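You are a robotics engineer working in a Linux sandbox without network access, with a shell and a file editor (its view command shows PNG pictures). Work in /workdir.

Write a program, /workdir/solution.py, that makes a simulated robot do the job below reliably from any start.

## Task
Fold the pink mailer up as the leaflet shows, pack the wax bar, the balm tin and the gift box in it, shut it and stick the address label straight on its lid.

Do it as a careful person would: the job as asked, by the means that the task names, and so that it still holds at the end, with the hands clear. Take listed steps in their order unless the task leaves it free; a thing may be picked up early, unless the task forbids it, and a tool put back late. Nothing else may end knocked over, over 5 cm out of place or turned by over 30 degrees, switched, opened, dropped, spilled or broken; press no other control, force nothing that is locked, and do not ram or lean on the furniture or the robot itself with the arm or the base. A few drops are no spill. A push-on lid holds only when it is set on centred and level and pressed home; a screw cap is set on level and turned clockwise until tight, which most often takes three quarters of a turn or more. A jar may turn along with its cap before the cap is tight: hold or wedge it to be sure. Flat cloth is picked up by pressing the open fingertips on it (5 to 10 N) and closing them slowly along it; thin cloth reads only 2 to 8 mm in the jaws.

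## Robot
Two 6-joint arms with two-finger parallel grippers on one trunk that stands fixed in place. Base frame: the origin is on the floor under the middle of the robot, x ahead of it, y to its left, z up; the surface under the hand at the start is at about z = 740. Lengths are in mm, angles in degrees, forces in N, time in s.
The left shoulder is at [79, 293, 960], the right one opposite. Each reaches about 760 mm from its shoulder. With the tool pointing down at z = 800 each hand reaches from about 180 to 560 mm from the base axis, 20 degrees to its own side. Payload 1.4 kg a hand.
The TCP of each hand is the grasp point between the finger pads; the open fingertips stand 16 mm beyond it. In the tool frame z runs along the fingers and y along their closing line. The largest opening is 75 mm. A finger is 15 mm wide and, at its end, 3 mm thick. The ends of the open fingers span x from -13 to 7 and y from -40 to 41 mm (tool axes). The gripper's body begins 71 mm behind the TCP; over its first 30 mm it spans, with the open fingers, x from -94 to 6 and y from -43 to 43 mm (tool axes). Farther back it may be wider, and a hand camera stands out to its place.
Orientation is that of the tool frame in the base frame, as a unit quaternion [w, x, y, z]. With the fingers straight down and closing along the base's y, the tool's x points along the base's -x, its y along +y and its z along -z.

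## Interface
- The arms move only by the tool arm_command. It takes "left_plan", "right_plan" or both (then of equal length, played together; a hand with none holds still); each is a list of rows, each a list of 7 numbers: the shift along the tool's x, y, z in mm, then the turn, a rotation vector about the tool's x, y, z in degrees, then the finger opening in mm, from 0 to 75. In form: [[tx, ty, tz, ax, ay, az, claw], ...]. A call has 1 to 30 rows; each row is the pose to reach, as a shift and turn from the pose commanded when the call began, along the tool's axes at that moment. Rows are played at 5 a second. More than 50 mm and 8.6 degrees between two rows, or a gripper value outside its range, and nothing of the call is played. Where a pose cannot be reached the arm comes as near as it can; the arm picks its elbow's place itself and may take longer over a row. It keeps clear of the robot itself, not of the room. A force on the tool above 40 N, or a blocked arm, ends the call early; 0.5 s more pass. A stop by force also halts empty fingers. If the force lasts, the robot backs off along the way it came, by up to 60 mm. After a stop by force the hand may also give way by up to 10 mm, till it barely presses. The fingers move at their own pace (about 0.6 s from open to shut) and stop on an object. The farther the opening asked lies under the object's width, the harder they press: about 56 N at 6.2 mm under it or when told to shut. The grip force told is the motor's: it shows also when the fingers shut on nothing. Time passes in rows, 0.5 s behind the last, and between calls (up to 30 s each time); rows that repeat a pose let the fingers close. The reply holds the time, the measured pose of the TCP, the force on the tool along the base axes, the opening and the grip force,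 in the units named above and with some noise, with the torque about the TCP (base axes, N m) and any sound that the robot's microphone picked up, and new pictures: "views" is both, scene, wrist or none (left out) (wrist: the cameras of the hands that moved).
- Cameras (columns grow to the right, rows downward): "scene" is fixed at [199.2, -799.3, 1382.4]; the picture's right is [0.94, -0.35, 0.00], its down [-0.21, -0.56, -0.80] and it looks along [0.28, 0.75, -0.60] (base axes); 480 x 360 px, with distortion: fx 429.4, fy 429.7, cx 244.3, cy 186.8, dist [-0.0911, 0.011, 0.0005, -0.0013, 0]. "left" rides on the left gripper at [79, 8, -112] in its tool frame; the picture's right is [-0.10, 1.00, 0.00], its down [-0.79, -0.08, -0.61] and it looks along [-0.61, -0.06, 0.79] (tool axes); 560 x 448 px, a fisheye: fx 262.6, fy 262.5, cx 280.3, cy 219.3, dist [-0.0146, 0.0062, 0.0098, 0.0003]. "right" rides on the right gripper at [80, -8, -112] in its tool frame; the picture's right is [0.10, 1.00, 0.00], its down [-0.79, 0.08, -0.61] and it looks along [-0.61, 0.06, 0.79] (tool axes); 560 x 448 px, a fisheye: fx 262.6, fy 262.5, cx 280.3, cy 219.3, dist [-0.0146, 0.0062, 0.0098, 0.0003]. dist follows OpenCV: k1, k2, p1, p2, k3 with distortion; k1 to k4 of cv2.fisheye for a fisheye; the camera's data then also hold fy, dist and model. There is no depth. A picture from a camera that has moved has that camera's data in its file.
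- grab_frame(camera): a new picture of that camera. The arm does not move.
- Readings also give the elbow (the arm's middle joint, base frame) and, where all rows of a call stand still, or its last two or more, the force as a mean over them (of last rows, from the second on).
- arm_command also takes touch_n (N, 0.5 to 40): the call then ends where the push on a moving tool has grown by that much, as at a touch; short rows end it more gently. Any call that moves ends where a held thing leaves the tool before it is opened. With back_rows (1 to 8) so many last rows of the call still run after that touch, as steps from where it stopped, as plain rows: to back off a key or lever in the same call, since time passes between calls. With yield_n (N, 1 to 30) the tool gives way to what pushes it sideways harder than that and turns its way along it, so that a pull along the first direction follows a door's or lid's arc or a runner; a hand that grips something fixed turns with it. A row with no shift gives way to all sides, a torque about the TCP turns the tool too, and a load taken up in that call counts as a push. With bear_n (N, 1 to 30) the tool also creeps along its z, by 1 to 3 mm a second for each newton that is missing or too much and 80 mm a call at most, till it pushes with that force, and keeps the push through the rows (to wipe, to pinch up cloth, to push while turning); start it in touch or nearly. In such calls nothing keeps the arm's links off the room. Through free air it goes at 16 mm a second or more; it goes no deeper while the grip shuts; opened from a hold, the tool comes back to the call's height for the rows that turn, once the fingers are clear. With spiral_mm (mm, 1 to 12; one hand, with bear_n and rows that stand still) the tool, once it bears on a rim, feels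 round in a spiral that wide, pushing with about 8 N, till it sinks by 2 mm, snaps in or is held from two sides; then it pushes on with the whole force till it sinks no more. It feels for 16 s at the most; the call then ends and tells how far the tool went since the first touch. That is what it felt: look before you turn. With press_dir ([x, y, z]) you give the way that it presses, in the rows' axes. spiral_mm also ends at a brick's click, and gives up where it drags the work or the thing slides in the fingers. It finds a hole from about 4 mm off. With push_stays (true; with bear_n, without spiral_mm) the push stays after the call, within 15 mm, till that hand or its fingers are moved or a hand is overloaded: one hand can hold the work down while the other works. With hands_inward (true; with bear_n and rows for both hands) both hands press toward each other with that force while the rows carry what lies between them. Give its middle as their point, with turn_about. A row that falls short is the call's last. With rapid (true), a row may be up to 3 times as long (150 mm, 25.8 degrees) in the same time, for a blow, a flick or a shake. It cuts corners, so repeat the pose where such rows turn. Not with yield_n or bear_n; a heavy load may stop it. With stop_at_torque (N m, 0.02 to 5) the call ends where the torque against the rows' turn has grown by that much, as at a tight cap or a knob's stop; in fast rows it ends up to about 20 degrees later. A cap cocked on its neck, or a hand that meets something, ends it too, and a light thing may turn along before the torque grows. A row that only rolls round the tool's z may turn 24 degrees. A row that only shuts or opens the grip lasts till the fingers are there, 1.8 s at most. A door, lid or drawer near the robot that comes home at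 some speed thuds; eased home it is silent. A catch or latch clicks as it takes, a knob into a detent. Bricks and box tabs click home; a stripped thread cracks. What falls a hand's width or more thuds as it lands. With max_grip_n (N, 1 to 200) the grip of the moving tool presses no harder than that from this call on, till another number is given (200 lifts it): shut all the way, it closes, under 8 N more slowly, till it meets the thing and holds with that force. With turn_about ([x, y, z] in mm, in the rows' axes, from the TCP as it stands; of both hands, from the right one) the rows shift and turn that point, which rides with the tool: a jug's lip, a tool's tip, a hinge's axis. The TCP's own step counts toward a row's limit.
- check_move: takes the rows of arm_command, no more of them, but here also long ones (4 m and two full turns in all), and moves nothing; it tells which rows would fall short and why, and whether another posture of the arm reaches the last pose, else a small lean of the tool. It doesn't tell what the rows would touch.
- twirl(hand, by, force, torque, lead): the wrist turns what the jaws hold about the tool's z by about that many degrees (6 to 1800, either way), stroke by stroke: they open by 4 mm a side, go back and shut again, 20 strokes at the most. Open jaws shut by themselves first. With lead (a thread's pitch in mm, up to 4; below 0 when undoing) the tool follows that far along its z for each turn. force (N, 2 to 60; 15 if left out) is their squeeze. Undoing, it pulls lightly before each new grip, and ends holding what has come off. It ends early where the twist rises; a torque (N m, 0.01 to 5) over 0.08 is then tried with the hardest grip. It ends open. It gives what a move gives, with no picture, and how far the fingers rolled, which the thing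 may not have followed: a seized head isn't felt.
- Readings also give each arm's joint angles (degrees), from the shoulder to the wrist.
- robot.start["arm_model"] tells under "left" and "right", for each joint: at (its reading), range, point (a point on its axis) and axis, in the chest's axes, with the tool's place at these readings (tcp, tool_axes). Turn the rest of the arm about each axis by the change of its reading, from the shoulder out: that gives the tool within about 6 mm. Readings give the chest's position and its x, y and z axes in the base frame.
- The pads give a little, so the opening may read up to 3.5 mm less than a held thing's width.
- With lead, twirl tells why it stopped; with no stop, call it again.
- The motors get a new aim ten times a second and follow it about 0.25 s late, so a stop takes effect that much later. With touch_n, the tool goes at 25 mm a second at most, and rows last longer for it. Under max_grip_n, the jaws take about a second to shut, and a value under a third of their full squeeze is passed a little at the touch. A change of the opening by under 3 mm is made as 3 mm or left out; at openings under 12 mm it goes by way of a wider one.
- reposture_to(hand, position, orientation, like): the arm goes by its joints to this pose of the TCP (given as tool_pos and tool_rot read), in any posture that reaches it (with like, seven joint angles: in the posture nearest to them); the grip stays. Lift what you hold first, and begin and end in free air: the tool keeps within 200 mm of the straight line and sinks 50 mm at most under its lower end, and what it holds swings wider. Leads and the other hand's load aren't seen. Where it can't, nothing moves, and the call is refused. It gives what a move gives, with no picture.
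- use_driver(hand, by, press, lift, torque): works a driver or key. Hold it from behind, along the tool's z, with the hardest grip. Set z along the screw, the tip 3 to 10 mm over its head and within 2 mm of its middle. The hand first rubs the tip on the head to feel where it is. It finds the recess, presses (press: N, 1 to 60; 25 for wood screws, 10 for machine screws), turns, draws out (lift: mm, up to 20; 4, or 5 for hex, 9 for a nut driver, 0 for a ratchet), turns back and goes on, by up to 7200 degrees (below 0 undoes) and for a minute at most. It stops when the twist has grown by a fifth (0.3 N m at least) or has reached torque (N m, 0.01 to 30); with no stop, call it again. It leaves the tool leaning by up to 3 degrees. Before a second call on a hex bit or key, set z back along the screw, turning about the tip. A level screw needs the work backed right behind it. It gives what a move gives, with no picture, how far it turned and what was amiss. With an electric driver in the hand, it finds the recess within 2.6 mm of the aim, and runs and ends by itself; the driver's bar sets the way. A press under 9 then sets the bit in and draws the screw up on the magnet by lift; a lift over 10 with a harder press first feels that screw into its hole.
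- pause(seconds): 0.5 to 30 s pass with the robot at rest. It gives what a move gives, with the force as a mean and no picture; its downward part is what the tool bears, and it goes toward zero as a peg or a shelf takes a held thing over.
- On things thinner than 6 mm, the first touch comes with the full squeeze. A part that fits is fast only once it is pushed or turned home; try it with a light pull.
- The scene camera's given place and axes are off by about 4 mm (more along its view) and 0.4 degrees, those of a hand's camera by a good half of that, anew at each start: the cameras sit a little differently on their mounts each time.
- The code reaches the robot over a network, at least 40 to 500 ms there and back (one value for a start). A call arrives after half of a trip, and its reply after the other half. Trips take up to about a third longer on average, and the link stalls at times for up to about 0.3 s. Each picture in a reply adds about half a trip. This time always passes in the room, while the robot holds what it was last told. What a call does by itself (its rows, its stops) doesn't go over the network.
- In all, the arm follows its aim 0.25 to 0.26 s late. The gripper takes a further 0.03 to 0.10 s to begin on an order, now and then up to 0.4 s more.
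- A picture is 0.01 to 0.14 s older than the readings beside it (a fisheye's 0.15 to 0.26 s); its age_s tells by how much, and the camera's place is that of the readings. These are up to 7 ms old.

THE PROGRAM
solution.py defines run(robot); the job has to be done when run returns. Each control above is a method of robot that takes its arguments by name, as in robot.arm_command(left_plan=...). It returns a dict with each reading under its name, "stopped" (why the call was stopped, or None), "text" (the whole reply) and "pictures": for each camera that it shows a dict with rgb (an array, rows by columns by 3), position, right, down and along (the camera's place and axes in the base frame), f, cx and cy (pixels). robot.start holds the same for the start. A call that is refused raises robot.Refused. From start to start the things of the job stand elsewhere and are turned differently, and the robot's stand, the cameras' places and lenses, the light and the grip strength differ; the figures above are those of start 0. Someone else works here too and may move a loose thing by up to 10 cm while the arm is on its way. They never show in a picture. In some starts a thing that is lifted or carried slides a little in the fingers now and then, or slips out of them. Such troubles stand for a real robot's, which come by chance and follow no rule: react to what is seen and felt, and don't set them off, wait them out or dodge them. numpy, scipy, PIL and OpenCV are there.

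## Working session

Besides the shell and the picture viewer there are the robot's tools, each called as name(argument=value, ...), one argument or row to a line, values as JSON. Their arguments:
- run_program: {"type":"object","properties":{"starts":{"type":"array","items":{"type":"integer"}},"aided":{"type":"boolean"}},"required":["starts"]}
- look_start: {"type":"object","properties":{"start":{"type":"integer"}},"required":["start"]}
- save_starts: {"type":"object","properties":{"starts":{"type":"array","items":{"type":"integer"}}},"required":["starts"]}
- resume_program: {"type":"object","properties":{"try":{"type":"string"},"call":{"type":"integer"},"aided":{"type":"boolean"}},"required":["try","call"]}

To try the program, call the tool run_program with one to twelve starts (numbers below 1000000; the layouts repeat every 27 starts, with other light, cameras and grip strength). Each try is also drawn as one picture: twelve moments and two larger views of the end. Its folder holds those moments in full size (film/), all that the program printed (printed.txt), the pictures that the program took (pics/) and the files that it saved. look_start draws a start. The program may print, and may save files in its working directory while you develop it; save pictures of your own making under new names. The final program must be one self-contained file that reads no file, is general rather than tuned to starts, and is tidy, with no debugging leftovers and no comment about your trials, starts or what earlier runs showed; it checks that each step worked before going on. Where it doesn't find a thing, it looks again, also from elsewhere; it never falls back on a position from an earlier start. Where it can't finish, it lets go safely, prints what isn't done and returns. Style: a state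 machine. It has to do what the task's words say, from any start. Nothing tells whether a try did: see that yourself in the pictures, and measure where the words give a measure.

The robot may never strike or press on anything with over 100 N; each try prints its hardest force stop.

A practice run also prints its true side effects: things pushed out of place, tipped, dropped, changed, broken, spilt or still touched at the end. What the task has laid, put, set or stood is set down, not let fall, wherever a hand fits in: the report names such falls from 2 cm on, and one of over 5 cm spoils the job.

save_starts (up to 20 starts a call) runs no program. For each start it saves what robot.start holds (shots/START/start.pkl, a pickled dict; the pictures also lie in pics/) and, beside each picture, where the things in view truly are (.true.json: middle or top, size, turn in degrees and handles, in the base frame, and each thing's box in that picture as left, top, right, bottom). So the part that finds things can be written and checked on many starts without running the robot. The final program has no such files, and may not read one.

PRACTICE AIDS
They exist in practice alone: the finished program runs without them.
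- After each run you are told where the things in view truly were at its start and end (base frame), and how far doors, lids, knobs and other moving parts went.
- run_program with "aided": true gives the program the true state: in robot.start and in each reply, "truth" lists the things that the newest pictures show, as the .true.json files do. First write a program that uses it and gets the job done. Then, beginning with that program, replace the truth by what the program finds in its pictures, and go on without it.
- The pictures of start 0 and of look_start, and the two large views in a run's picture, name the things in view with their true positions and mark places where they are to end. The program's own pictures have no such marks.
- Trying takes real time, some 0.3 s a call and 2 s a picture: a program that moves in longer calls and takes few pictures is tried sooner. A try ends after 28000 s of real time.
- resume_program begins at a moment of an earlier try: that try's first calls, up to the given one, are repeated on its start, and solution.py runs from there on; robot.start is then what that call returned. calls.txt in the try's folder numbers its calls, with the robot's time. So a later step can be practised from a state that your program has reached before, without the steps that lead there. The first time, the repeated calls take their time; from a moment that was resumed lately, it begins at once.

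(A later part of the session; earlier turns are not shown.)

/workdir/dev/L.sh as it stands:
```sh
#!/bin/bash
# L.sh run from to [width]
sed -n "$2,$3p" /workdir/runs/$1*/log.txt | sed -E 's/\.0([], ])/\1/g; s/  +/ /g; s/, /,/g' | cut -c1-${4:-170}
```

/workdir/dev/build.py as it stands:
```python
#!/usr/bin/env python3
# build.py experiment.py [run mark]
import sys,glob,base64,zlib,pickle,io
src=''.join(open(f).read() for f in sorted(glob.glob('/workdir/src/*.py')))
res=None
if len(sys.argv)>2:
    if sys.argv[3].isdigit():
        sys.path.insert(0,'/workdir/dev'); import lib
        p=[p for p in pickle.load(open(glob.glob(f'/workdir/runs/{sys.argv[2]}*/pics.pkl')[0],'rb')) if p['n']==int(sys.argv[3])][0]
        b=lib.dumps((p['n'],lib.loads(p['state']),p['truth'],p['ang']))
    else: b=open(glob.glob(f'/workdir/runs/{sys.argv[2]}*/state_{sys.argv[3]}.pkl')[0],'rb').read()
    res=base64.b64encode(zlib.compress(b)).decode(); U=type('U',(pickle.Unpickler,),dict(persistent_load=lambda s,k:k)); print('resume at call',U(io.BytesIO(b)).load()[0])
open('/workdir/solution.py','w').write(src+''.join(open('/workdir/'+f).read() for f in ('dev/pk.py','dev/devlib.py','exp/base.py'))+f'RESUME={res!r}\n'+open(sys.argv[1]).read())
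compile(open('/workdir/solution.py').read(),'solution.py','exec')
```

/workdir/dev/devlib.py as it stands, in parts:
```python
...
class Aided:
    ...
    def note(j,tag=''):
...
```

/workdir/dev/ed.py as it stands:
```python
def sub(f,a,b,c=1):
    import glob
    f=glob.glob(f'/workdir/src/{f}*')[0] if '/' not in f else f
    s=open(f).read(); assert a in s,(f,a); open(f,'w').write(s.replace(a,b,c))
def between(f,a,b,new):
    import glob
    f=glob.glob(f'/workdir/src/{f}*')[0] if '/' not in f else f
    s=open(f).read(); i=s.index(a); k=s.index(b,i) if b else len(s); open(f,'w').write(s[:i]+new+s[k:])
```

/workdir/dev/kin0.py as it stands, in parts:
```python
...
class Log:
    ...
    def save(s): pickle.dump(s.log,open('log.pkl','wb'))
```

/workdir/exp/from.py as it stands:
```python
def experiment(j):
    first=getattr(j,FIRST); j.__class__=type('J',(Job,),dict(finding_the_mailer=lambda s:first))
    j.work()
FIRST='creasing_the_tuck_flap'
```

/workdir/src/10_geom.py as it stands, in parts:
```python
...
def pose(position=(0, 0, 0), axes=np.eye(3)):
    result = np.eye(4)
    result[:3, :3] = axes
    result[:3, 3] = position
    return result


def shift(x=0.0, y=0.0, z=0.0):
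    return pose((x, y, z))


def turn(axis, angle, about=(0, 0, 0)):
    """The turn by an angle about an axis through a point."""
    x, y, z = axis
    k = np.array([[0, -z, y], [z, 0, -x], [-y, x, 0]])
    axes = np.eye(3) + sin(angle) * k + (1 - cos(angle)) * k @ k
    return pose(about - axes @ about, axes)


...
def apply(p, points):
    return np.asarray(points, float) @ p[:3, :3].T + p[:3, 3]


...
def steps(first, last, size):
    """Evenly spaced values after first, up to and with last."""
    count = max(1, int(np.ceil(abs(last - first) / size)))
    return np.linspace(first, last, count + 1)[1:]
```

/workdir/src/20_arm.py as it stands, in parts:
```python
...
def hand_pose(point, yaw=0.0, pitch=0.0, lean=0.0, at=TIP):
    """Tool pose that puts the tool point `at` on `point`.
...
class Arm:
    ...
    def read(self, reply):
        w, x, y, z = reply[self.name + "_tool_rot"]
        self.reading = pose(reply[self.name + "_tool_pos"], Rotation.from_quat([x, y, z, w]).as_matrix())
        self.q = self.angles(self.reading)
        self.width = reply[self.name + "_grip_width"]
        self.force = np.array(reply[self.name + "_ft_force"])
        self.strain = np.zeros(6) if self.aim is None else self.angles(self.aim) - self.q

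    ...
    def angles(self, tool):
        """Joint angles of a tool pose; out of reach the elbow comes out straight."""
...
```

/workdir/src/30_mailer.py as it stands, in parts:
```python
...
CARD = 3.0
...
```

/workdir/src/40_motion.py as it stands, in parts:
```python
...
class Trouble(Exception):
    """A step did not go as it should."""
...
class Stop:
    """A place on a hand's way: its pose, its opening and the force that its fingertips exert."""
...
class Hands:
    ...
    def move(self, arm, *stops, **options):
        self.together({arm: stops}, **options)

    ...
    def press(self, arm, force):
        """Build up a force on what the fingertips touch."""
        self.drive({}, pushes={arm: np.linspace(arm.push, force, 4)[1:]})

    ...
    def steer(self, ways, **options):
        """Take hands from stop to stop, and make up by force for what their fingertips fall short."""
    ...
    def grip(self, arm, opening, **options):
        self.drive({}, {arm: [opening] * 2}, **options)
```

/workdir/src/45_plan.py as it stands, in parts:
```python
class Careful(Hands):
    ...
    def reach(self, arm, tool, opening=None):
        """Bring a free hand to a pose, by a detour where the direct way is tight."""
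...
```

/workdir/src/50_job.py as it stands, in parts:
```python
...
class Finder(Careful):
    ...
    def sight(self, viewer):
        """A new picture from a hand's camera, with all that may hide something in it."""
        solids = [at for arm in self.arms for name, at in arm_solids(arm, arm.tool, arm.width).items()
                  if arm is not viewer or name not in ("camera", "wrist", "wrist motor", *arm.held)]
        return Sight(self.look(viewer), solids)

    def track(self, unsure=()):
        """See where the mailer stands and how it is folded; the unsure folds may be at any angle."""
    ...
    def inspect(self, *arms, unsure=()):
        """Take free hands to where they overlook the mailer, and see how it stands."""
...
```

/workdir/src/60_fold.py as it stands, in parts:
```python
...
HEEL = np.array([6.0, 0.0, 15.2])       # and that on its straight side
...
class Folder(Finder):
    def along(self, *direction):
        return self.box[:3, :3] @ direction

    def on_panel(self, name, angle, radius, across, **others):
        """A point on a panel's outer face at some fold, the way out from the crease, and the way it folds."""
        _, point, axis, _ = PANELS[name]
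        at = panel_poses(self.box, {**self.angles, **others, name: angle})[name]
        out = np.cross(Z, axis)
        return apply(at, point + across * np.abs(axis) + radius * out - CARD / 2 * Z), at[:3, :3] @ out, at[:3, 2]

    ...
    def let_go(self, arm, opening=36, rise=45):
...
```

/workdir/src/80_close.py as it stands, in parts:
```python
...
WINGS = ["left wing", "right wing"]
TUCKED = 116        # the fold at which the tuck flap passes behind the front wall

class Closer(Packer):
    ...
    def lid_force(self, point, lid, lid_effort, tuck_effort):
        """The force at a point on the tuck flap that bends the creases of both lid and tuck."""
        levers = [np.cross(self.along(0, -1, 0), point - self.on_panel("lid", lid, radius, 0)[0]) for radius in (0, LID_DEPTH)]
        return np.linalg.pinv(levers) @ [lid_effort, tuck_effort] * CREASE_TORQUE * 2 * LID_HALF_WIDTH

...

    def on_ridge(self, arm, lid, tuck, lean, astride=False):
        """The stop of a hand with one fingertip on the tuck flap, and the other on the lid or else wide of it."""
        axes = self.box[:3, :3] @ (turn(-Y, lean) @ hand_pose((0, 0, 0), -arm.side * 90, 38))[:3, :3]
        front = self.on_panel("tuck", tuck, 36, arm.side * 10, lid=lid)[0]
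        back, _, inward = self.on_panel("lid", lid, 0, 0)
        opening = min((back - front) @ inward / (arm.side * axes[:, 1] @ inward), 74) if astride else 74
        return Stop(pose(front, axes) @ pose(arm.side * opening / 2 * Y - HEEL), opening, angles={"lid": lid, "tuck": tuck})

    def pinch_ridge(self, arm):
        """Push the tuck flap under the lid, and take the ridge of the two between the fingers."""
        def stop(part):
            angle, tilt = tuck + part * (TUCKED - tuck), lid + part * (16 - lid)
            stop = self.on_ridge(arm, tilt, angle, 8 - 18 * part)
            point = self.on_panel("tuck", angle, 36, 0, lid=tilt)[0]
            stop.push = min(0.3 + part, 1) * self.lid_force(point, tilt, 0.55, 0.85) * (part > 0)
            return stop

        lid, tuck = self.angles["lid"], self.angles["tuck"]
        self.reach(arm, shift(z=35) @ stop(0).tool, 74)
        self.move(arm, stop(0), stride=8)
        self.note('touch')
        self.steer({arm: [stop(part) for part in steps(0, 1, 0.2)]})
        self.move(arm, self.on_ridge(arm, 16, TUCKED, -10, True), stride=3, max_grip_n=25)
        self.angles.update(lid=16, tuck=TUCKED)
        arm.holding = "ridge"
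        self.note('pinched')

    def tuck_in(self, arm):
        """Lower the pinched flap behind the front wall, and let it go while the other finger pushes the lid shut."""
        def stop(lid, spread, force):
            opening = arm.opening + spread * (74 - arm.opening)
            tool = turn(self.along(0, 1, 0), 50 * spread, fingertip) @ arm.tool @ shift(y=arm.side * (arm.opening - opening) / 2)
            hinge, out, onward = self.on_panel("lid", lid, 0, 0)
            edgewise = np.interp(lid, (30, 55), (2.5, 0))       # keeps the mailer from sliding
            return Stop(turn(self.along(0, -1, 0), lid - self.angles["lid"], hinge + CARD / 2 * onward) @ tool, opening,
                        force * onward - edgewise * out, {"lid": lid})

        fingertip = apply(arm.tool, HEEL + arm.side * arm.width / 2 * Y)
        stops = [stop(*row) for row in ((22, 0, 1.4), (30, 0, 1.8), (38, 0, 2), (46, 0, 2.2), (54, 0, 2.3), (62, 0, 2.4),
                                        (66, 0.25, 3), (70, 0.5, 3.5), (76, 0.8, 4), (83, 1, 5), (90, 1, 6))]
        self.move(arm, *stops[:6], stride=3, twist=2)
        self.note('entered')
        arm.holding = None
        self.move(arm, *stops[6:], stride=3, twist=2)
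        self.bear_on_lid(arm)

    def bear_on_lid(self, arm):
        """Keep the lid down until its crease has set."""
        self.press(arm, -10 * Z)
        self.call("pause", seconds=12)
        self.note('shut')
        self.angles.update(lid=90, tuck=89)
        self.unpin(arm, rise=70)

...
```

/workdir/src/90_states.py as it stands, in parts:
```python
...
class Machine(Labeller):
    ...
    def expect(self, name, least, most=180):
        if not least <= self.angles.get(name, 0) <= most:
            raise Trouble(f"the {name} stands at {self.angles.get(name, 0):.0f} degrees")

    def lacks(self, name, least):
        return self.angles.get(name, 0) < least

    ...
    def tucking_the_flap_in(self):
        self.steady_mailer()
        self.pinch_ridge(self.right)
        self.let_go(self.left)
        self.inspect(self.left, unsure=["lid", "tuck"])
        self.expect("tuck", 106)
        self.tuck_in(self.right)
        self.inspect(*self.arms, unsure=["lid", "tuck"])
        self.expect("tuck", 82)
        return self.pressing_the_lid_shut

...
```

```bash
cd /workdir && cat > /tmp/e.py <<'EOF'
exec(open('dev/ed.py').read())
sub('80','TUCKED = 116 ','TUCKED = 118 ')
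between('80','    def pinch_ridge','    def tuck_in','''    def pinch_ridge(self, arm):
        """Push the tuck flap under the lid, and take the ridge of the two between the fingers."""
        def stop(part):
            angle, tilt = tuck + part * (TUCKED - tuck), lid + part * (12 - lid)
            stop = self.on_ridge(arm, tilt, angle, 8 - 20 * part)
            point = self.on_panel("tuck", angle, 36, 0, lid=tilt)[0]
            stop.push = min(0.3 + part, 1) * self.lid_force(point, tilt, 0.6, 1 + 0.1 * self.attempt) * (part > 0)
            return stop

        lid, tuck = self.angles["lid"], self.angles["tuck"]
        self.reach(arm, shift(z=35) @ stop(0).tool, 74)
        self.move(arm, stop(0), stride=8)
        self.note('touch')
        self.steer({arm: [stop(part) for part in steps(0, 1, 0.2)]})
        astride = self.on_ridge(arm, 12, TUCKED, -12, True)
        self.move(arm, *[Stop(astride.tool, astride.opening, push) for push in [arm.push] * 5 + [-2.5 * Z]],
                  stride=3, max_grip_n=25)
        self.angles.update(lid=12, tuck=TUCKED)
        self.note('pinched')

''')
sub('80',"""        self.note('entered')
        arm.holding = None
""","""        self.note('entered')
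""")
EOF
python3 /tmp/e.py; sed -i "s/^FIRST=.*/FIRST='tucking_the_flap_in'/" exp/from.py; python3 dev/build.py exp/from.py 089 tucking_the_flap_in
```

```text
resume at call 425
```

resume_program(
  try="089_start0",
  call=425,
  aided=true,
)

```text
start 0: the program ran to its end; ended at 1083 s after 18 calls; force stops 0; side effects: none; picture: runs/090_start0/film.png
truly, at the start (base frame, mm): pink mailer middle [362.0, -96.0, 741.0], turned -73.0 degrees; wax bar middle [435.0, 245.0, 753.0], turned -79.0 degrees; pink mailer inside top [366.0, -95.0, 743.0], turned -73.0 degrees; balm tin middle [350.0, 224.0, 753.0], turned -68.0 degrees; gift box middle [521.0, 266.0, 753.0], turned -72.0 degrees; address label middle [431.0, -420.0, 815.0], turned -54.0 degrees; pink mailer left inner wall middle [303.0, 92.0, 741.0], turned to 0.0 degrees (shut 90.0, open 0.0); order tray middle [435.0, 245.0, 744.0], turned -76.0 degrees; pink mailer left wall top middle [313.0, 58.0, 741.0], turned to 0.0 degrees (shut 90.0, open 0.0); pink mailer front wall middle [277.0, -123.0, 741.0], turned to 0.0 degrees (shut 90.0, open 0.0); pink mailer left back ear middle [411.0, 40.0, 741.0], turned to 0.0 degrees (shut 90.0, open 0.0); pink mailer left outer wall middle [324.0, 24.0, 741.0], turned to -0.0 degrees (shut 90.0, open 0.0); pink mailer right front ear middle [313.0, -232.0, 741.0], turned to -0.0 degrees (shut 90.0, open 0.0); pink mailer right outer wall middle [400.0, -216.0, 741.0], turned to -0.0 degrees (shut 90.0, open 0.0); pink mailer left lid wing middle [499.0, 58.0, 741.0], turned to 0.0 degrees (shut 90.0, open 0.0); pink mailer right wall top middle [410.0, -251.0, 741.0], turned to 0.0 degrees (shut 90.0, open 0.0)
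truly, at the end (base frame, mm): pink mailer middle [442.0, -7.0, 741.0], turned -89.0 degrees; wax bar middle [426.0, -5.0, 752.0], turned -2.0 degrees; pink mailer inside top [446.0, -7.0, 743.0], turned -89.0 degrees; balm tin middle [423.0, 44.0, 752.0], turned -135.0 degrees; gift box middle [431.0, -55.0, 752.0], turned 179.0 degrees; address label middle [431.0, -420.0, 815.0], turned -54.0 degrees; pink mailer tuck flap middle [462.0, -6.0, 925.0], turned to 66.4 degrees (shut 90.0, open 0.0); pink mailer left lid wing middle [469.0, 75.0, 860.0], turned to 90.6 degrees (shut 90.0, open 0.0); pink mailer right lid wing middle [471.0, -89.0, 860.0], turned to 88.5 degrees (shut 90.0, open 0.0); pink mailer lid middle [494.0, -6.0, 861.0], turned to 4.0 degrees (shut 90.0, open 0.0); pink mailer left wall top middle [441.0, 84.0, 807.0], turned to 87.7 degrees (shut 90.0, open 0.0); pink mailer left outer wall middle [441.0, 87.0, 774.0], turned to 89.6 degrees (shut 90.0, open 0.0); pink mailer left inner wall middle [441.0, 80.0, 775.0], turned to 91.7 degrees (shut 90.0, open 0.0); pink mailer right wall top middle [443.0, -97.0, 807.0], turned to 89.5 degrees (shut 90.0, open 0.0); order tray middle [435.0, 245.0, 744.0], turned -76.0 degrees; pink mailer right inner wall middle [443.0, -93.0, 775.0], turned to 89.9 degrees (shut 90.0, open 0.0)
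truly, parts that move: pink mailer left inner wall turns from 90 (shut) to 0 (open) degrees: 0 at the start, 0 to 91.7 on the way, 91.7 at the end; pink mailer left wall top turns from 90 (shut) to 0 (open) degrees: 0 at the start, 0 to 88.8 on the way, 87.7 at the end; pink mailer front wall turns from 90 (shut) to 0 (open) degrees: 0 at the start, 0 to 89.5 on the way, 89.5 at the end; pink mailer left back ear turns from 90 (shut) to 0 (open) degrees: 0 at the start, 0 to 0 on the way, 0 at the end; pink mailer left outer wall turns from 90 (shut) to 0 (open) degrees: -0 at the start, -0 to 89.9 on the way, 89.6 at the end; pink mailer right front ear turns from 90 (shut) to 0 (open) degrees: -0 at the start, -0 to -0 on the way, -0 at the end; pink mailer right outer wall turns from 90 (shut) to 0 (open) degrees: -0 at the start, -0 to 89.6 on the way, 89.6 at the end; pink mailer left lid wing turns from 90 (shut) to 0 (open) degrees: 0 at the start, 0 to 90.6 on the way, 90.6 at the end
```

```bash
cd /workdir && dev/L.sh 090 1 60 200
```

```text
== mark tucking_the_flap_in 425 t 1044.7
[427] touch [442,-7,741] 1 0 front=89.5 back=90.1 lid=-3 tuck=62 LW=91 LO=90 LT=89 LI=92 RW=88 | l (-25,85,54) (1,-3,-1) F(0,0,9) w9 r (68,-6,208) (1,-1,4) F(4,2,1) w75
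 ware wax (-16,2,12) 0
 ware balm (-18,51,12) 0
 ware gift (-12,-48,12) 0
[428] ('steer',[0.4,0,-2.9]) lid=8 tuck=72 RT=90 | r (54,-6,186) (-3,-1,-7) F(-4,-1,1) w75
[429] ('steer',[0.8,-0.2,-3]) lid=11 tuck=80 | r (49,-6,178) (-2,-1,-4) F(-3,0,1) w75
[430] ('steer',[1.3,-0.2,-3.4]) lid=15 tuck=90 | r (42,-6,167) (-4,-1,-3) F(-3,-1,3) w75
[431] ('steer',[1.9,-0.2,-3.6]) lid=18 tuck=101 | r (39,-6,158) (-4,-1,-1) F(-4,-1,3) w75
[432] ('steer',[2.6,-0.1,-3.8]) lid=21 tuck=112 | r (39,-8,148) (-3,-3,1) F(-5,-1,5) w75
[433] pinched tuck=101 | r (18,-5,158) (-6,0,7) F(1,0,3) w37
[439] seen (435,-6,1) [0.2 0.9 0.1] sh0.97 front=90/90 back=90/90 lid=20/19 tuck=99/98 LFE=90 LBE=90 LW=92/91 LO=90 LT=90/88 LI=90 RFE=90 RBE=90/90 RW=90/88 RO=90/90 RT=90/90 RI=90/90
!! Trouble while tucking the flap in: the tuck stands at 99 degrees.
!! Not done: tucking the flap in,and the steps after it.
== mark None 443 t 1083.2
== mark end 443 t 1083.2
real 72.96 cpu 4.94 pics 2
```

```bash
cd /workdir && cat > /tmp/e.py <<'EOF'
exec(open('dev/ed.py').read())
sub('80','TUCKED = 118        # the fold at which the tuck flap passes behind the front wall','TUCKED = 122        # the fold at which the fingers keep hold of the ridge of lid and tuck flap')
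between('80','    def on_ridge','    def bear_on_lid','''    def push_tuck(self, arm):
        """Push the tuck flap under the lid with one finger, the other being wide of the lid."""
        def stop(part):
            angle, tilt = tuck + part * (TUCKED - tuck), lid + part * (10 - lid)
            point = self.on_panel("tuck", angle, 36, arm.side * 10, lid=tilt)[0]
            attitude = turn(-Y, 8 - 20 * part) @ hand_pose((0, 0, 0), -arm.side * 90, 38, 0, HEEL - arm.side * 37 * Y)
            return Stop(pose(point, self.box[:3, :3]) @ attitude, 74,
                        min(0.3 + part, 1) * self.lid_force(point, tilt, 0.6, 1) * (part > 0), {"lid": tilt, "tuck": angle})

        lid, tuck = self.angles["lid"], self.angles["tuck"]
        self.reach(arm, shift(z=35) @ stop(0).tool, 74)
        self.move(arm, stop(0), stride=8)
        self.steer({arm: [stop(part) for part in steps(0, 1, 0.25)]})
        self.angles.update(lid=15, tuck=TUCKED - 4)
        for _ in range(5):
            self.track(["lid", "tuck"])
            if self.angles["tuck"] > TUCKED - 2:
                return
            point = self.on_panel("tuck", self.angles["tuck"], 36, 0)[0]
            effort = min(0.03 * (TUCKED + 2 - self.angles["tuck"]), 0.3)
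            self.press(arm, arm.push + self.lid_force(point, self.angles["lid"], 0, effort))
            self.note(('more', arm.push.round(1).tolist()))
        raise Trouble("the tuck flap does not go under the lid")

    def pinch_ridge(self, arm):
        """Bring the free finger up to the lid while the other stays on the tuck flap."""
        back, _, inward = self.on_panel("lid", self.angles["lid"], 0, 0)
        front = apply(arm.tool, HEEL - arm.side * arm.width / 2 * Y)
        opening = np.clip((back - front) @ inward / (arm.side * arm.tool[:3, 1] @ inward), 30, 56)
        self.move(arm, *[Stop(arm.goal @ shift(y=arm.side * (opening - arm.opening) / 2), opening, arm.push)] * 4,
                  stride=2, max_grip_n=25)
        self.note('pinched')
        self.move(arm, Stop(arm.tool, push=-3.5 * Z), stride=3)
        self.note('relaxed')

    def tuck_in(self, arm):
        """Lower the pinched flap behind the front wall, and let it go while the other finger pushes the lid shut."""
        def stop(lid, spread=0.0, force=3.2):
            opening = arm.opening + spread * (74 - arm.opening)
            tool = turn(self.along(0, 1, 0), 50 * spread, fingertip) @ arm.tool @ shift(y=arm.side * (arm.opening - opening) / 2)
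            hinge, _, onward = self.on_panel("lid", lid, 0, 0)
            return Stop(turn(self.along(0, -1, 0), lid - self.angles["lid"], hinge + CARD / 2 * onward) @ tool, opening,
                        -force * Z, {"lid": lid})

        fingertip = apply(arm.tool, HEEL + arm.side * arm.width / 2 * Y)
        lowering = [stop(lid) for lid in steps(self.angles["lid"], 62, 8)]
        shutting = [stop(*row) for row in ((66, 0.25), (70, 0.5, 3.5), (76, 0.8, 4), (83, 1, 5), (90, 1, 6))]
        self.move(arm, *lowering[:-2], stride=3, twist=2)
        self.note('half')
        self.move(arm, *lowering[-2:], stride=3, twist=2)
        self.note('entered')
        self.move(arm, *shutting[:3], stride=3, twist=2)
        self.note('spread')
        self.move(arm, *shutting[3:], stride=3, twist=2)
        self.bear_on_lid(arm)

''')
sub('90',"""        self.pinch_ridge(self.right)
""","""        self.push_tuck(self.right)
        self.pinch_ridge(self.right)
""")
EOF
python3 /tmp/e.py; grep -n "def hand_pose" -A8 src/*.py; python3 dev/build.py exp/from.py 089 tucking_the_flap_in
```

```text
src/20_arm.py:8:def hand_pose(point, yaw=0.0, pitch=0.0, lean=0.0, at=TIP):
src/20_arm.py-9-    """Tool pose that puts the tool point `at` on `point`.
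src/20_arm.py-10-
src/20_arm.py-11-    At zero angles the fingers point down and the camera looks along +x.
src/20_arm.py-12-    pitch swings the fingers ahead, lean swings them to the left.
src/20_arm.py-13-    """
src/20_arm.py-14-    return (pose(point) @ turn(Z, yaw) @ turn(X, lean) @ turn(Y, -pitch)
src/20_arm.py-15-            @ DOWN @ pose(-np.asarray(at, float)))
src/20_arm.py-16-
resume at call 425
```

resume_program(
  try="089_start0",
  call=425,
  aided=true,
)

```text
start 0: the program ran to its end; ended at 1097 s after 29 calls; force stops 0; side effects: order box lid is still touched; picture: runs/091_start0/film.png
truly, at the start (base frame, mm): pink mailer middle [362.0, -96.0, 741.0], turned -73.0 degrees; wax bar middle [435.0, 245.0, 753.0], turned -79.0 degrees; pink mailer inside top [366.0, -95.0, 743.0], turned -73.0 degrees; balm tin middle [350.0, 224.0, 753.0], turned -68.0 degrees; gift box middle [521.0, 266.0, 753.0], turned -72.0 degrees; address label middle [431.0, -420.0, 815.0], turned -54.0 degrees; pink mailer left inner wall middle [303.0, 92.0, 741.0], turned to 0.0 degrees (shut 90.0, open 0.0); order tray middle [435.0, 245.0, 744.0], turned -76.0 degrees; pink mailer left wall top middle [313.0, 58.0, 741.0], turned to 0.0 degrees (shut 90.0, open 0.0); pink mailer front wall middle [277.0, -123.0, 741.0], turned to 0.0 degrees (shut 90.0, open 0.0); pink mailer left back ear middle [411.0, 40.0, 741.0], turned to 0.0 degrees (shut 90.0, open 0.0); pink mailer left outer wall middle [324.0, 24.0, 741.0], turned to -0.0 degrees (shut 90.0, open 0.0); pink mailer right front ear middle [313.0, -232.0, 741.0], turned to -0.0 degrees (shut 90.0, open 0.0); pink mailer right outer wall middle [400.0, -216.0, 741.0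], turned to -0.0 degrees (shut 90.0, open 0.0); pink mailer left lid wing middle [499.0, 58.0, 741.0], turned to 0.0 degrees (shut 90.0, open 0.0); pink mailer right wall top middle [410.0, -251.0, 741.0], turned to 0.0 degrees (shut 90.0, open 0.0)
truly, at the end (base frame, mm): pink mailer middle [517.0, -29.0, 749.0], turned -95.0 degrees; wax bar middle [499.0, -24.0, 757.0], turned -5.0 degrees; pink mailer inside top [521.0, -30.0, 751.0], turned -95.0 degrees; balm tin middle [491.0, 27.0, 756.0], turned -139.0 degrees; gift box middle [496.0, -75.0, 757.0], turned 173.0 degrees; address label middle [431.0, -420.0, 815.0], turned -54.0 degrees; pink mailer tuck flap middle [515.0, -29.0, 925.0], turned to 87.4 degrees (shut 90.0, open 0.0); pink mailer lid middle [554.0, -32.0, 875.0], turned to 3.5 degrees (shut 90.0, open 0.0); pink mailer right lid wing middle [524.0, -113.0, 871.0], turned to 88.5 degrees (shut 90.0, open 0.0); pink mailer right wall top middle [501.0, -119.0, 813.0], turned to 89.5 degrees (shut 90.0, open 0.0); pink mailer left lid wing middle [537.0, 51.0, 871.0], turned to 90.5 degrees (shut 90.0, open 0.0); pink mailer back wall middle [569.0, -34.0, 789.0], turned to 89.7 degrees (shut 90.0, open 0.0); pink mailer left front ear middle [489.0, 63.0, 776.0], turned to 89.5 degrees (shut 90.0, open 0.0); pink mailer right inner wall middle [506.0, -115.0, 782.0], turned to 89.8 degrees (shut 90.0, open 0.0); pink mailer right back ear middle [537.0, -121.0, 784.0], turned to 89.5 degrees (shut 90.0, open 0.0); pink mailer right outer wall middle [505.0, -122.0, 781.0], turned to 89.6 degrees (shut 90.0, open 0.0)
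truly, parts that move: pink mailer left inner wall turns from 90 (shut) to 0 (open) degrees: 0 at the start, 0 to 91.7 on the way, 91.7 at the end; pink mailer left wall top turns from 90 (shut) to 0 (open) degrees: 0 at the start, 0 to 88.8 on the way, 88.8 at the end; pink mailer front wall turns from 90 (shut) to 0 (open) degrees: 0 at the start, 0 to 89.5 on the way, 89.5 at the end; pink mailer left back ear turns from 90 (shut) to 0 (open) degrees: 0 at the start, 0 to 0 on the way, 0 at the end; pink mailer left outer wall turns from 90 (shut) to 0 (open) degrees: -0 at the start, -0 to 89.9 on the way, 89.6 at the end; pink mailer right front ear turns from 90 (shut) to 0 (open) degrees: -0 at the start, -0 to -0 on the way, -0 at the end; pink mailer right outer wall turns from 90 (shut) to 0 (open) degrees: -0 at the start, -0 to 89.6 on the way, 89.6 at the end; pink mailer left lid wing turns from 90 (shut) to 0 (open) degrees: 0 at the start, 0 to 90.6 on the way, 90.5 at the end
```

```bash
cd /workdir && dev/L.sh 091 6 70 200
```

```text
[429] ('steer',[0.9,-0.4,-3.4]) lid=12 tuck=83 | r (48,-4,174) (-2,1,-1) F(-3,-1,3) w75
[430] ('steer',[1.5,-0.5,-4.2]) lid=18 tuck=99 | r (40,-4,159) (-7,1,-2) F(-3,0,5) w75
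[431] ('steer',[2.4,-0.6,-4.4]) lid=23 tuck=112 RT=90 | r (39,-8,147) (-7,-2,0) F(-5,-1,5) w75
[433] seen (439,-10,0) [ 4.9 -2.3 -0.4] sh0.98 front=90/90 back=90/90 lid=24/23 tuck=98/112 LFE=90/90 LBE=90 LW=95/91 LO=90/90 LT=90/89 LI=90/92 RFE=90 RBE=90 RW=89/88 RO=90 RT=90/90 RI=90
[434] ('more',[3.5,-0.6,-5.6]) lid=11 tuck=133 | r (47,-9,136) (4,-7,-11) F(-3,0,4) w75
[436] seen (440,-9,0) [ 6. -1.4 -0.2] sh0.97 lid=13/10 tuck=104/136 LW=95/91
[437] ('more',[4.4,-0.6,-6.9]) back=89.4 lid=-4 tuck=137 | r (57,-22,110) (16,-19,-36) F(-3,-1,0) w75
[439] seen (440,-8,0) [ 6.3 -1. -0.4] sh0.98 lid=-5/-4 tuck=92/137 LW=95/91
[440] ('more',[4.7,-0.6,-8.5]) tuck=139 | r (58,-24,108) (17,-21,-39) F(-2,1,2) w74
[442] seen (440,-9,0) [ 6.3 -1. -0.3] sh0.98 tuck=92/139 LW=95/91
[443] ('more',[5.1,-0.6,-10.2]) tuck=142 | r (59,-26,103) (19,-23,-44) F(-2,1,4) w74
[445] seen (440,-8,0) [ 6.2 -0.9 -0.3] sh0.98 tuck=92/142 LW=95/91
[446] ('more',[5.5,-0.6,-11.8]) tuck=144 | r (64,-25,102) (23,-22,-45) F(0,3,5) w74
!! Trouble while tucking the flap in: the tuck flap does not go under the lid.
!! Not done: tucking the flap in,and the steps after it.
== mark None 454 t 1096.8
== mark end 454 t 1096.8
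real 121.05 cpu 17.09 pics 10
```

```bash
cd /workdir && cat > /tmp/e.py <<'EOF'
exec(open('dev/ed.py').read())
sub('80','TUCKED = 122 ','TUCKED = 118 ')
between('80','    def push_tuck','    def tuck_in','''    def pinch_ridge(self, arm):
        """Push the tuck flap under the lid with one finger, then bring the other up behind the lid."""
        def stop(part, opening=74):
            angle, tilt = tuck + part * (TUCKED - tuck), lid + part * (12 - lid)
            point = self.on_panel("tuck", angle, 37, arm.side * 10, lid=tilt)[0]
            attitude = turn(-Y, 8 - 20 * part) @ hand_pose((0, 0, 0), -arm.side * 90, 38, 0, HEEL - arm.side * opening / 2 * Y)
            return Stop(pose(point, self.box[:3, :3]) @ attitude, opening,
                        min(0.3 + part, 1) * self.lid_force(point, tilt, 0.6, 1) * (part > 0), {"lid": tilt, "tuck": angle})

        lid, tuck = self.angles["lid"], self.angles["tuck"]
        self.reach(arm, shift(z=35) @ stop(0).tool, 74)
        self.move(arm, stop(0), stride=8)
        self.steer({arm: [stop(part) for part in steps(0, 1, 0.25)]})
        self.move(arm, *[Stop(stop(1, 37).tool, 37, arm.push)] * 4, stride=3, max_grip_n=25)
        self.note('pinched')
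        self.move(arm, Stop(arm.tool, push=-4 * Z), stride=3)
        self.angles.update(lid=15, tuck=TUCKED - 8)
        self.note('relaxed')

''')
between('90',"        self.push_tuck(self.right)","        self.tuck_in(self.right)","""        self.pinch_ridge(self.right)
        self.let_go(self.left)
        self.inspect(self.left, unsure=["lid", "tuck"])
        while self.lacks("tuck", 112) and self.right.opening > 24:
            self.grip(self.right, self.right.opening - 3)
            self.track(["lid", "tuck"])
        self.expect("tuck", 108)
""")
EOF
python3 /tmp/e.py; python3 dev/build.py exp/from.py 089 tucking_the_flap_in
```

```text
resume at call 425
```

resume_program(
  try="089_start0",
  call=425,
  aided=true,
)

```text
start 0: the program ran to its end; ended at 1139 s after 46 calls; force stops 0; side effects: none; picture: runs/092_start0/film.png
truly, at the start (base frame, mm): pink mailer middle [362.0, -96.0, 741.0], turned -73.0 degrees; wax bar middle [435.0, 245.0, 753.0], turned -79.0 degrees; pink mailer inside top [366.0, -95.0, 743.0], turned -73.0 degrees; balm tin middle [350.0, 224.0, 753.0], turned -68.0 degrees; gift box middle [521.0, 266.0, 753.0], turned -72.0 degrees; address label middle [431.0, -420.0, 815.0], turned -54.0 degrees; pink mailer left inner wall middle [303.0, 92.0, 741.0], turned to 0.0 degrees (shut 90.0, open 0.0); order tray middle [435.0, 245.0, 744.0], turned -76.0 degrees; pink mailer left wall top middle [313.0, 58.0, 741.0], turned to 0.0 degrees (shut 90.0, open 0.0); pink mailer front wall middle [277.0, -123.0, 741.0], turned to 0.0 degrees (shut 90.0, open 0.0); pink mailer left back ear middle [411.0, 40.0, 741.0], turned to 0.0 degrees (shut 90.0, open 0.0); pink mailer left outer wall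 middle [324.0, 24.0, 741.0], turned to -0.0 degrees (shut 90.0, open 0.0); pink mailer right front ear middle [313.0, -232.0, 741.0], turned to -0.0 degrees (shut 90.0, open 0.0); pink mailer right outer wall middle [400.0, -216.0, 741.0], turned to -0.0 degrees (shut 90.0, open 0.0); pink mailer left lid wing middle [499.0, 58.0, 741.0], turned to 0.0 degrees (shut 90.0, open 0.0); pink mailer right wall top middle [410.0, -251.0, 741.0], turned to 0.0 degrees (shut 90.0, open 0.0)
truly, at the end (base frame, mm): pink mailer middle [438.0, -8.0, 741.0], turned -91.0 degrees; wax bar middle [423.0, -6.0, 752.0], turned -3.0 degrees; balm tin middle [421.0, 43.0, 752.0], turned -137.0 degrees; gift box middle [427.0, -56.0, 752.0], turned 178.0 degrees; address label middle [431.0, -420.0, 815.0], turned -54.0 degrees; pink mailer right lid wing middle [434.0, -90.0, 818.0], turned to 88.6 degrees (shut 90.0, open 0.0); pink mailer left lid wing middle [435.0, 74.0, 818.0], turned to 90.5 degrees (shut 90.0, open 0.0); pink mailer right wall top middle [437.0, -98.0, 807.0], turned to 89.5 degrees (shut 90.0, open 0.0); pink mailer left wall top middle [439.0, 82.0, 807.0], turned to 87.7 degrees (shut 90.0, open 0.0); pink mailer right outer wall middle [437.0, -101.0, 774.0], turned to 89.6 degrees (shut 90.0, open 0.0); pink mailer right inner wall middle [438.0, -94.0, 775.0], turned to 89.9 degrees (shut 90.0, open 0.0); pink mailer left outer wall middle [439.0, 86.0, 774.0], turned to 89.6 degrees (shut 90.0, open 0.0); pink mailer left inner wall middle [439.0, 78.0, 775.0], turned to 91.7 degrees (shut 90.0, open 0.0); pink mailer tuck flap middle [376.0, -7.0, 860.0], turned to 52.8 degrees (shut 90.0, open 0.0); pink mailer lid middle [448.0, -8.0, 838.0],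 turned to 54.2 degrees (shut 90.0, open 0.0); order tray middle [435.0, 245.0, 744.0], turned -76.0 degrees
truly, parts that move: pink mailer left inner wall turns from 90 (shut) to 0 (open) degrees: 0 at the start, 0 to 91.7 on the way, 91.7 at the end; pink mailer left wall top turns from 90 (shut) to 0 (open) degrees: 0 at the start, 0 to 88.8 on the way, 87.7 at the end; pink mailer front wall turns from 90 (shut) to 0 (open) degrees: 0 at the start, 0 to 91.2 on the way, 90.9 at the end; pink mailer left back ear turns from 90 (shut) to 0 (open) degrees: 0 at the start, 0 to 0 on the way, 0 at the end; pink mailer left outer wall turns from 90 (shut) to 0 (open) degrees: -0 at the start, -0 to 89.9 on the way, 89.6 at the end; pink mailer right front ear turns from 90 (shut) to 0 (open) degrees: -0 at the start, -0 to -0 on the way, -0 at the end; pink mailer right outer wall turns from 90 (shut) to 0 (open) degrees: -0 at the start, -0 to 89.6 on the way, 89.6 at the end; pink mailer left lid wing turns from 90 (shut) to 0 (open) degrees: 0 at the start, 0 to 90.6 on the way, 90.5 at the end
```

```bash
cd /workdir && dev/L.sh 092 8 70 200
```

```text
[431] ('steer',[2.3,-0.5,-3.8]) lid=22 tuck=109 RT=90 | r (35,-6,147) (-6,-1,0) F(-5,-1,4) w75
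[432] pinched lid=18 tuck=115 | r (25,-5,156) (1,0,5) F(2,2,4) w38
[433] relaxed tuck=98 | r (16,-4,159) (-8,1,3) F(1,0,2) w38
[439] seen (435,-6,1) [0.7 1.5 0.4] sh0.97 front=90/90 back=90/90 lid=19/19 tuck=97/97 LFE=90 LBE=90 LW=92/91 LO=90 LT=90/88 LI=90 RFE=90 RBE=90/90 RW=90/88 RO=90/90 RT=90/90 RI=90/90
[442] seen (435,-6,1) [0.2 1.3 0. ] sh0.97 
[445] seen (435,-6,1) [ 0.1 1.2 -0. ] sh0.97 tuck=102/102
[448] seen (434,-6,1) [-0.2 1.4 0. ] sh0.97 
 ! 449 stopped in row 2 (right hand): the held thing left the tool; the commanded pose is now the measured one
[454] seen (434,-6,1) [-0.4 1.4 0. ] sh0.97 
 ! 455 stopped in row 2 (right hand): the held thing left the tool; the commanded pose is now the measured one
[460] seen (434,-6,1) [-0.6 1.4 0.1] sh0.96 tuck=109/109
[461] half back=91.2 lid=52 tuck=91 RO=90 RI=90 | l (-23,151,177) (1,1,2) F(1,0,-2) w75 r (-33,-7,126) (-10,-3,-6) F(1,0,3) w21
[462] entered lid=70 tuck=74 | r (-51,-9,99) (-14,-5,-13) F(0,0,2) w21
[463] spread [438,-8,742] 0 0 lid=77 tuck=66 RBE=90 | r (-64,-10,88) (1,-6,-8) F(-1,0,1) w65
[466] shut [438,-8,741] -1 0 front=91.2 lid=87 tuck=43 | r (-72,-8,70) (2,-5,0) F(0,-2,12) w73
[471] seen (430,-8,-1) [-0.2 0.5 -0. ] sh0.95 lid=57/54 tuck=50/53 LW=102/90 RW=105/89
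!! Trouble while tucking the flap in: the tuck stands at 50 degrees.
!! Not done: tucking the flap in,and the steps after it.
== mark None 471 t 1138.3
== mark end 471 t 1138.3
real 169.12 cpu 22.8 pics 14
```

```bash
cd /workdir && sed -n 1,62p src/30_mailer.py; sed -n 1,48p src/35_room.py; ls runs/092_start0/pics | tail -32 | grep png
```

```text
# ---------------------------------------------------------------- the mailer
# Its frame lies on the table under the middle of its floor: x runs from the
# front wall to the lid, y to the left. Outlines are those of the flat blank.

CARD = 3.0
HALF_DEPTH, HALF_WIDTH, WALL = 56.5, 93.3, 65.0
LID_DEPTH, LID_HALF_WIDTH, WING = 109.1, 81.8, 55.7
EAR, EAR_AT, SIDE_FLAP = 51.7, 90.0, 133.9
SIDES = {1: "left", -1: "right"}


def _panels():
    """name -> (parent, point on the crease, crease axis, outline)."""
    def whole(half):
        return half + [(x, -y) for x, y in half[::-1]]

    rim = HALF_DEPTH + WALL
    lip = rim + LID_DEPTH
    table = {
        "floor": (None, (0, 0), Z, whole([(-HALF_DEPTH, HALF_WIDTH), (HALF_DEPTH, HALF_WIDTH)])),
        "front": ("floor", (-HALF_DEPTH, 0), Y,
                  whole([(-111, 2.5), (-114, 8), (-rim, 10.5), (-rim, EAR_AT), (-HALF_DEPTH, EAR_AT)])),
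        "back": ("floor", (HALF_DEPTH, 0), -Y, whole([(HALF_DEPTH, EAR_AT), (rim, EAR_AT)])),
        "lid": ("back", (rim, 0), -Y, whole([(rim, LID_HALF_WIDTH), (lip, LID_HALF_WIDTH)])),
        "tuck": ("lid", (lip, 0), -Y, whole([(lip, 77.4), (270, 77.1), (279, 74.3), (286, 67), (289, 58)])),
    }
    ear = [(58.8, EAR_AT), (59.1, 137.9), (62.6, 141.7), (102.9, 141.7), (117.1, 117), (119.3, EAR_AT)]
    wing = [(123.6, LID_HALF_WIDTH), (124.8, 89), (128.8, 100), (137.3, 112.3), (150.3, 124.6),
            (169.8, 137.5), (204.1, 137.5), (223.7, LID_HALF_WIDTH)]
    for side, name in SIDES.items():
        for part, parent, outline in [
            ("front ear", "front", [(-x, y) for x, y in ear[::-1]]),
            ("back ear", "back", ear),
            ("wing", "lid", wing),
            ("outer", "floor", [(-57.8, HALF_WIDTH), (-57.8, 158.3), (57.8, 158.3), (57.8, HALF_WIDTH)]),
            ("top", name + " outer", [(-54, 158.3), (-53.8, 165.2), (53.8, 165.2), (54, 158.3)]),
            ("inner", name + " top", [(-53.8, 165.2), (-50.9, 227.2), (50.9, 227.2), (53.8, 165.2)]),
        ]:
            table[f"{name} {part}"] = (parent, (0, side * outline[0][1]), side * X,
                                       [(x, side * y) for x, y in outline][::side])
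    return {name: (parent, np.r_[point, CARD / 2], axis, np.array([(x, y, CARD / 2) for x, y in outline]))
            for name, (parent, point, axis, outline) in table.items()}


PANELS = _panels()


def inside(outline, points):
    """Which points lie within a flat outline."""
    x, y = points[..., 0], points[..., 1]
    result = np.zeros(x.shape, bool)
    for a, b in zip(outline, np.roll(outline, 1, 0)):
        if a[1] != b[1]:
            result ^= ((a[1] > y) != (b[1] > y)) & (x < a[0] + (y - a[1]) * (b[0] - a[0]) / (b[1] - a[1]))
    return result


def edge_samples(outline, spacing=4.0):
    """Points along a clockwise outline, each with its tangent and outward direction."""
    rows = []
    for a, b in zip(outline, np.roll(outline, -1, 0)):

# ---------------------------------------------------------------- keeping clear

class Solid:
    """A convex body: the planes of its faces, and points along its edges."""

    def __init__(self, corners, spacing=6.0):
        hull = ConvexHull(np.asarray(corners, float))
        self.corners = hull.points[hull.vertices]
        self.planes = np.unique(hull.equations.round(5), axis=0)
        on = np.abs(self.corners @ self.planes[:, :3].T + self.planes[:, 3]) < 0.02
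        self.points = np.vstack([np.linspace(a, b, 2 + int(np.linalg.norm(b - a) / spacing))
                                 for (a, on_a), (b, on_b) in itertools.combinations(zip(self.corners, on), 2)
                                 if np.sum(on_a & on_b) > 1])
        self.middle = (self.corners.min(0) + self.corners.max(0)) / 2
        self.radius = np.linalg.norm(self.corners - self.middle, axis=1).max()

    def depth(self, points):
        """About how far points lie outside; below zero they are inside."""
        return (points @ self.planes[:, :3].T + self.planes[:, 3]).max(-1)


def block(xs, ys, zs, spacing=8.0):
    return Solid(list(itertools.product(xs, ys, zs)), spacing)


def rod(a, b, radius):
    axis = unit(np.subtract(b, a))
    u = unit(np.cross(axis, Y if abs(axis[1]) < 0.9 else X))
    return Solid([np.add(end, radius * (cos(t) * u + sin(t) * np.cross(axis, u)))
                  for end in (a, b) for t in range(0, 360, 36)], 15.0)


def gap(first, second, enough=30.0):
    """Smallest distance between two sets of placed solids, and the names of the nearest two."""
    best, names = (enough, None, None), list(second)
    middles = np.reshape([apply(at, solid.middle) for solid, at in second.values()], (-1, 3))
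    radii = [solid.radius for solid, _ in second.values()]
    for name, (a, at_a) in first.items():
        back = inverse(at_a)
        for i in np.flatnonzero(a.depth(apply(back, middles)) - radii < best[0]):
            b, b_in_a = second[names[i]][0], back @ second[names[i]][1]
            distance = min(a.depth(apply(b_in_a, b.points)).min(), b.depth(apply(inverse(b_in_a), a.points)).min())
            if distance < best[0]:
                best = (distance, name, names[i])
    return best


482_right.png
495_left.png
496_right.png
498_left.png
499_right.png
501_left.png
502_right.png
504_left.png
505_right.png
510_left.png
511_right.png
516_left.png
517_right.png
528_left.png
529_right.png
```

```bash
cd /workdir && sed -n 49,92p src/35_room.py; python3 -c "
from PIL import Image
ims=[Image.open('runs/092_start0/pics/'+n) for n in ('495_left.png','496_right.png','528_left.png')]
W=sum(i.width for i in ims); M=Image.new('RGB',(W,ims[0].height)); x=0
for i in ims: M.paste(i,(x,0)); x+=i.width
M.save('v/a.png')"
```

```text
def _finger(side, *sections):
    return Solid([(x, side * y, z) for z, far, thick in sections for x in (far, 7) for y in (0, thick)], 4.0)


FINGER_ENDS = {side: _finger(side, (15.5, -6, 2.6), (-13, -30, 7.6)) for side in SIDES}
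FINGER_ROOTS = {side: _finger(side, (-13, -30, 7.6), (-41, -60, 19.5), (-53, -75, 24.6), (-68, -75, 24.6))
                for side in SIDES}
HAND_BODY = {
    "knuckles": block((-92, -70), (-43, 43), (-68, -52)),
    "plate": block((-94, 10), (-43, 43), (-85, -68)),
    "motor": rod((-44, 0, -85), (-44, 0, -195), 30),
    "camera": Solid([(x, y, z) for x, low, high, half in [(-20, -135, -115, 10), (70, -135, -100, 20), (97, -135, -108, 20)]
                     for y in (-half, half) for z in (low, high)], 8.0),
}
WRIST_LINK = rod((0, 0, -105), (0, 0, 0), 32)
WRIST_MOTOR = rod((0, 0, 0), (0, 0, 88), 30)
FOREARM = rod((0, 0, -252), (0, 0, 0), 30)
PLATFORM = {"platform": (block((-100, 158), (-420, 420), (795, 852), 20.0), pose())}
TABLE = {"table": (block((-500, 1500), (-1500, 1500), (0, TABLE_Z), 5000.0), pose())}
BOARDS = {name: Solid(np.vstack([panel[3] - CARD / 2 * Z, panel[3] + CARD / 2 * Z])) for name, panel in PANELS.items()}


def pointing(at, direction):
    across = unit(np.cross(direction, (0.01, 0.02, 1)))
    return pose(at, np.transpose([across, np.cross(unit(direction), across), unit(direction)]))


def arm_solids(arm, tool, opening):
    solids = {name: (solid, tool) for name, solid in HAND_BODY.items()}
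    solids["camera"] = HAND_BODY["camera"], tool @ shift(y=8 * arm.side)
    for side in SIDES:
        finger = tool @ shift(y=side * opening / 2)
        solids[f"tip {side}"], solids[f"finger {side}"] = (FINGER_ENDS[side], finger), (FINGER_ROOTS[side], finger)
    solids.update({name: (solid, tool @ at) for name, (solid, at) in arm.held.items()})
    _, elbow, bend, wrist = arm.chain(arm.angles(tool))[1]
    solids["wrist"] = WRIST_LINK, pointing(wrist, wrist - bend)
    solids["wrist motor"] = WRIST_MOTOR, pointing(wrist, np.cross(wrist - bend, np.cross(Z, wrist - arm.base)))
    solids["forearm"] = FOREARM, pointing(bend, bend - elbow)
    return solids


def mailer_solids(frame, angles):
    return {name: (BOARDS[name], at) for name, at in panel_poses(frame, angles).items()}
```

View /workdir/v/a.png

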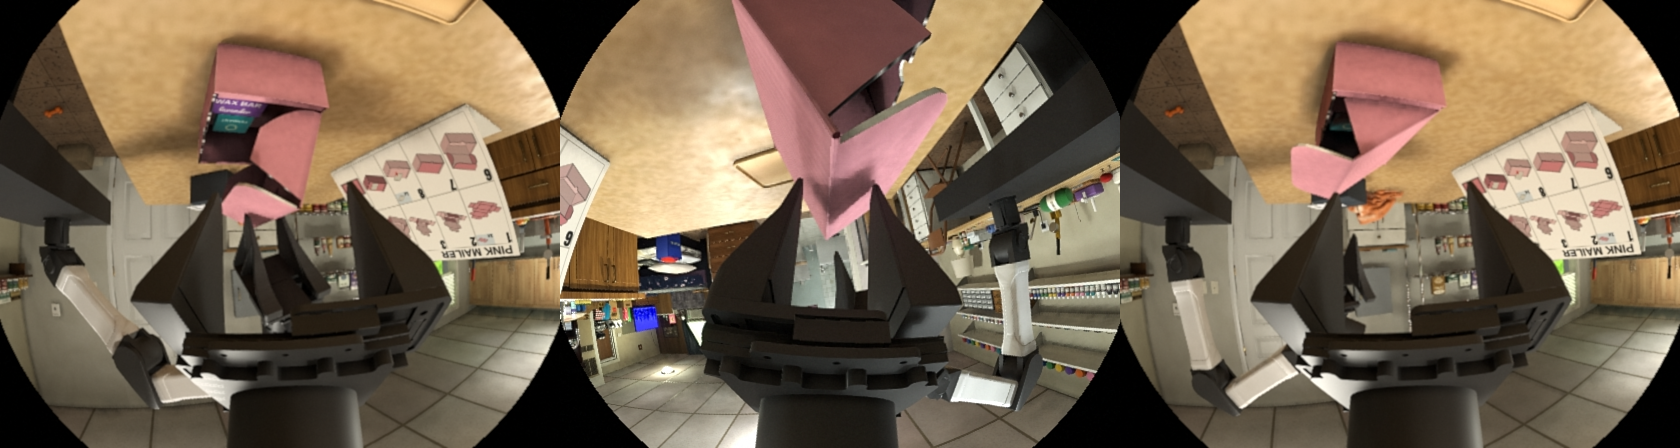

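```bash
cd /workdir && cat > /tmp/e.py <<'EOF'
exec(open('dev/ed.py').read())
between('80','    def pinch_ridge','    def bear_on_lid','''    def pinch_ridge(self, arm):
        """Push the tuck flap under the lid with one finger, then bring the other up behind the middle of the lid."""
        def stop(part, opening=74):
            angle, tilt = tuck + part * (TUCKED - tuck), lid + part * (14 - lid)
            point = self.on_panel("tuck", angle, 41, arm.side * 5, lid=tilt)[0]
            attitude = turn(-Y, 5 - 35 * part) @ hand_pose((0, 0, 0), -arm.side * 90, 34, 0, HEEL - arm.side * opening / 2 * Y)
            return Stop(pose(point, self.box[:3, :3]) @ attitude, opening,
                        min(0.3 + part, 1) * self.lid_force(point, tilt, 0.6, 1) * (part > 0), {"lid": tilt, "tuck": angle})

        lid, tuck = self.angles["lid"], self.angles["tuck"]
        self.reach(arm, shift(z=35) @ stop(0).tool, 74)
        self.move(arm, stop(0), stride=8)
        self.steer({arm: [stop(part) for part in steps(0, 1, 0.25)]})
        self.move(arm, *[Stop(stop(1, 50).tool, 50, arm.push)] * 4, stride=3, max_grip_n=25)
        self.angles.update(lid=18, tuck=TUCKED)
        self.note('pinched')

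    def with_ridge(self, arm, lid, spread=0.0, down=4.2):
        """The stop of the hand that holds the ridge at another angle of the lid; spread takes a finger off the flap."""
        opening = arm.opening + spread * (74 - arm.opening)
        fingertip = apply(arm.goal, HEEL + arm.side * arm.opening / 2 * Y)
        tool = turn(self.along(0, 1, 0), 45 * spread, fingertip) @ arm.goal @ shift(y=arm.side * (arm.opening - opening) / 2)
        hinge, _, onward = self.on_panel("lid", lid, 0, 0)
        return Stop(turn(self.along(0, -1, 0), lid - self.angles["lid"], hinge + CARD / 2 * onward) @ tool, opening,
                    self.along(2 - 2.5 * spread, 0, -down), {"lid": lid})

    def lower_ridge(self, arm):
        """Bring the pinched flap down behind the front wall, by sight."""
        for _ in range(10):
            lid, tuck = self.angles["lid"], self.angles["tuck"]
            if lid > 63:
                return
            if tuck < 110 and lid < 57:
                self.grip(arm, arm.opening - 3)
            else:
                self.move(arm, *[self.with_ridge(arm, angle) for angle in steps(lid, 45 if lid < 35 else 67, 8)], stride=3, twist=2)
                self.angles["lid"] = 45 if lid < 35 else 65
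            self.note('lower')
            self.track(["lid", "tuck"])

    def push_home(self, arm):
        """Let the flap go while the other finger pushes the lid shut."""
        lid = self.angles["lid"]
        self.move(arm, *[self.with_ridge(arm, lid + part * (90 - lid), spread, 4 + 4 * part)
                         for part, spread in ((0.1, 0.25), (0.25, 0.5), (0.5, 0.8), (0.75, 1), (1, 1))], stride=3, twist=2)
        self.note('home')
        self.bear_on_lid(arm)

''')
between('90',"        while self.lacks(\"tuck\", 112)","        self.inspect(*self.arms, unsure=[\"lid\", \"tuck\"])","""        self.lower_ridge(self.right)
        self.expect("lid", 62)
        self.expect("tuck", 96)
        self.push_home(self.right)
""")
EOF
python3 /tmp/e.py; python3 dev/build.py exp/from.py 089 tucking_the_flap_in
```

```text
resume at call 425
```

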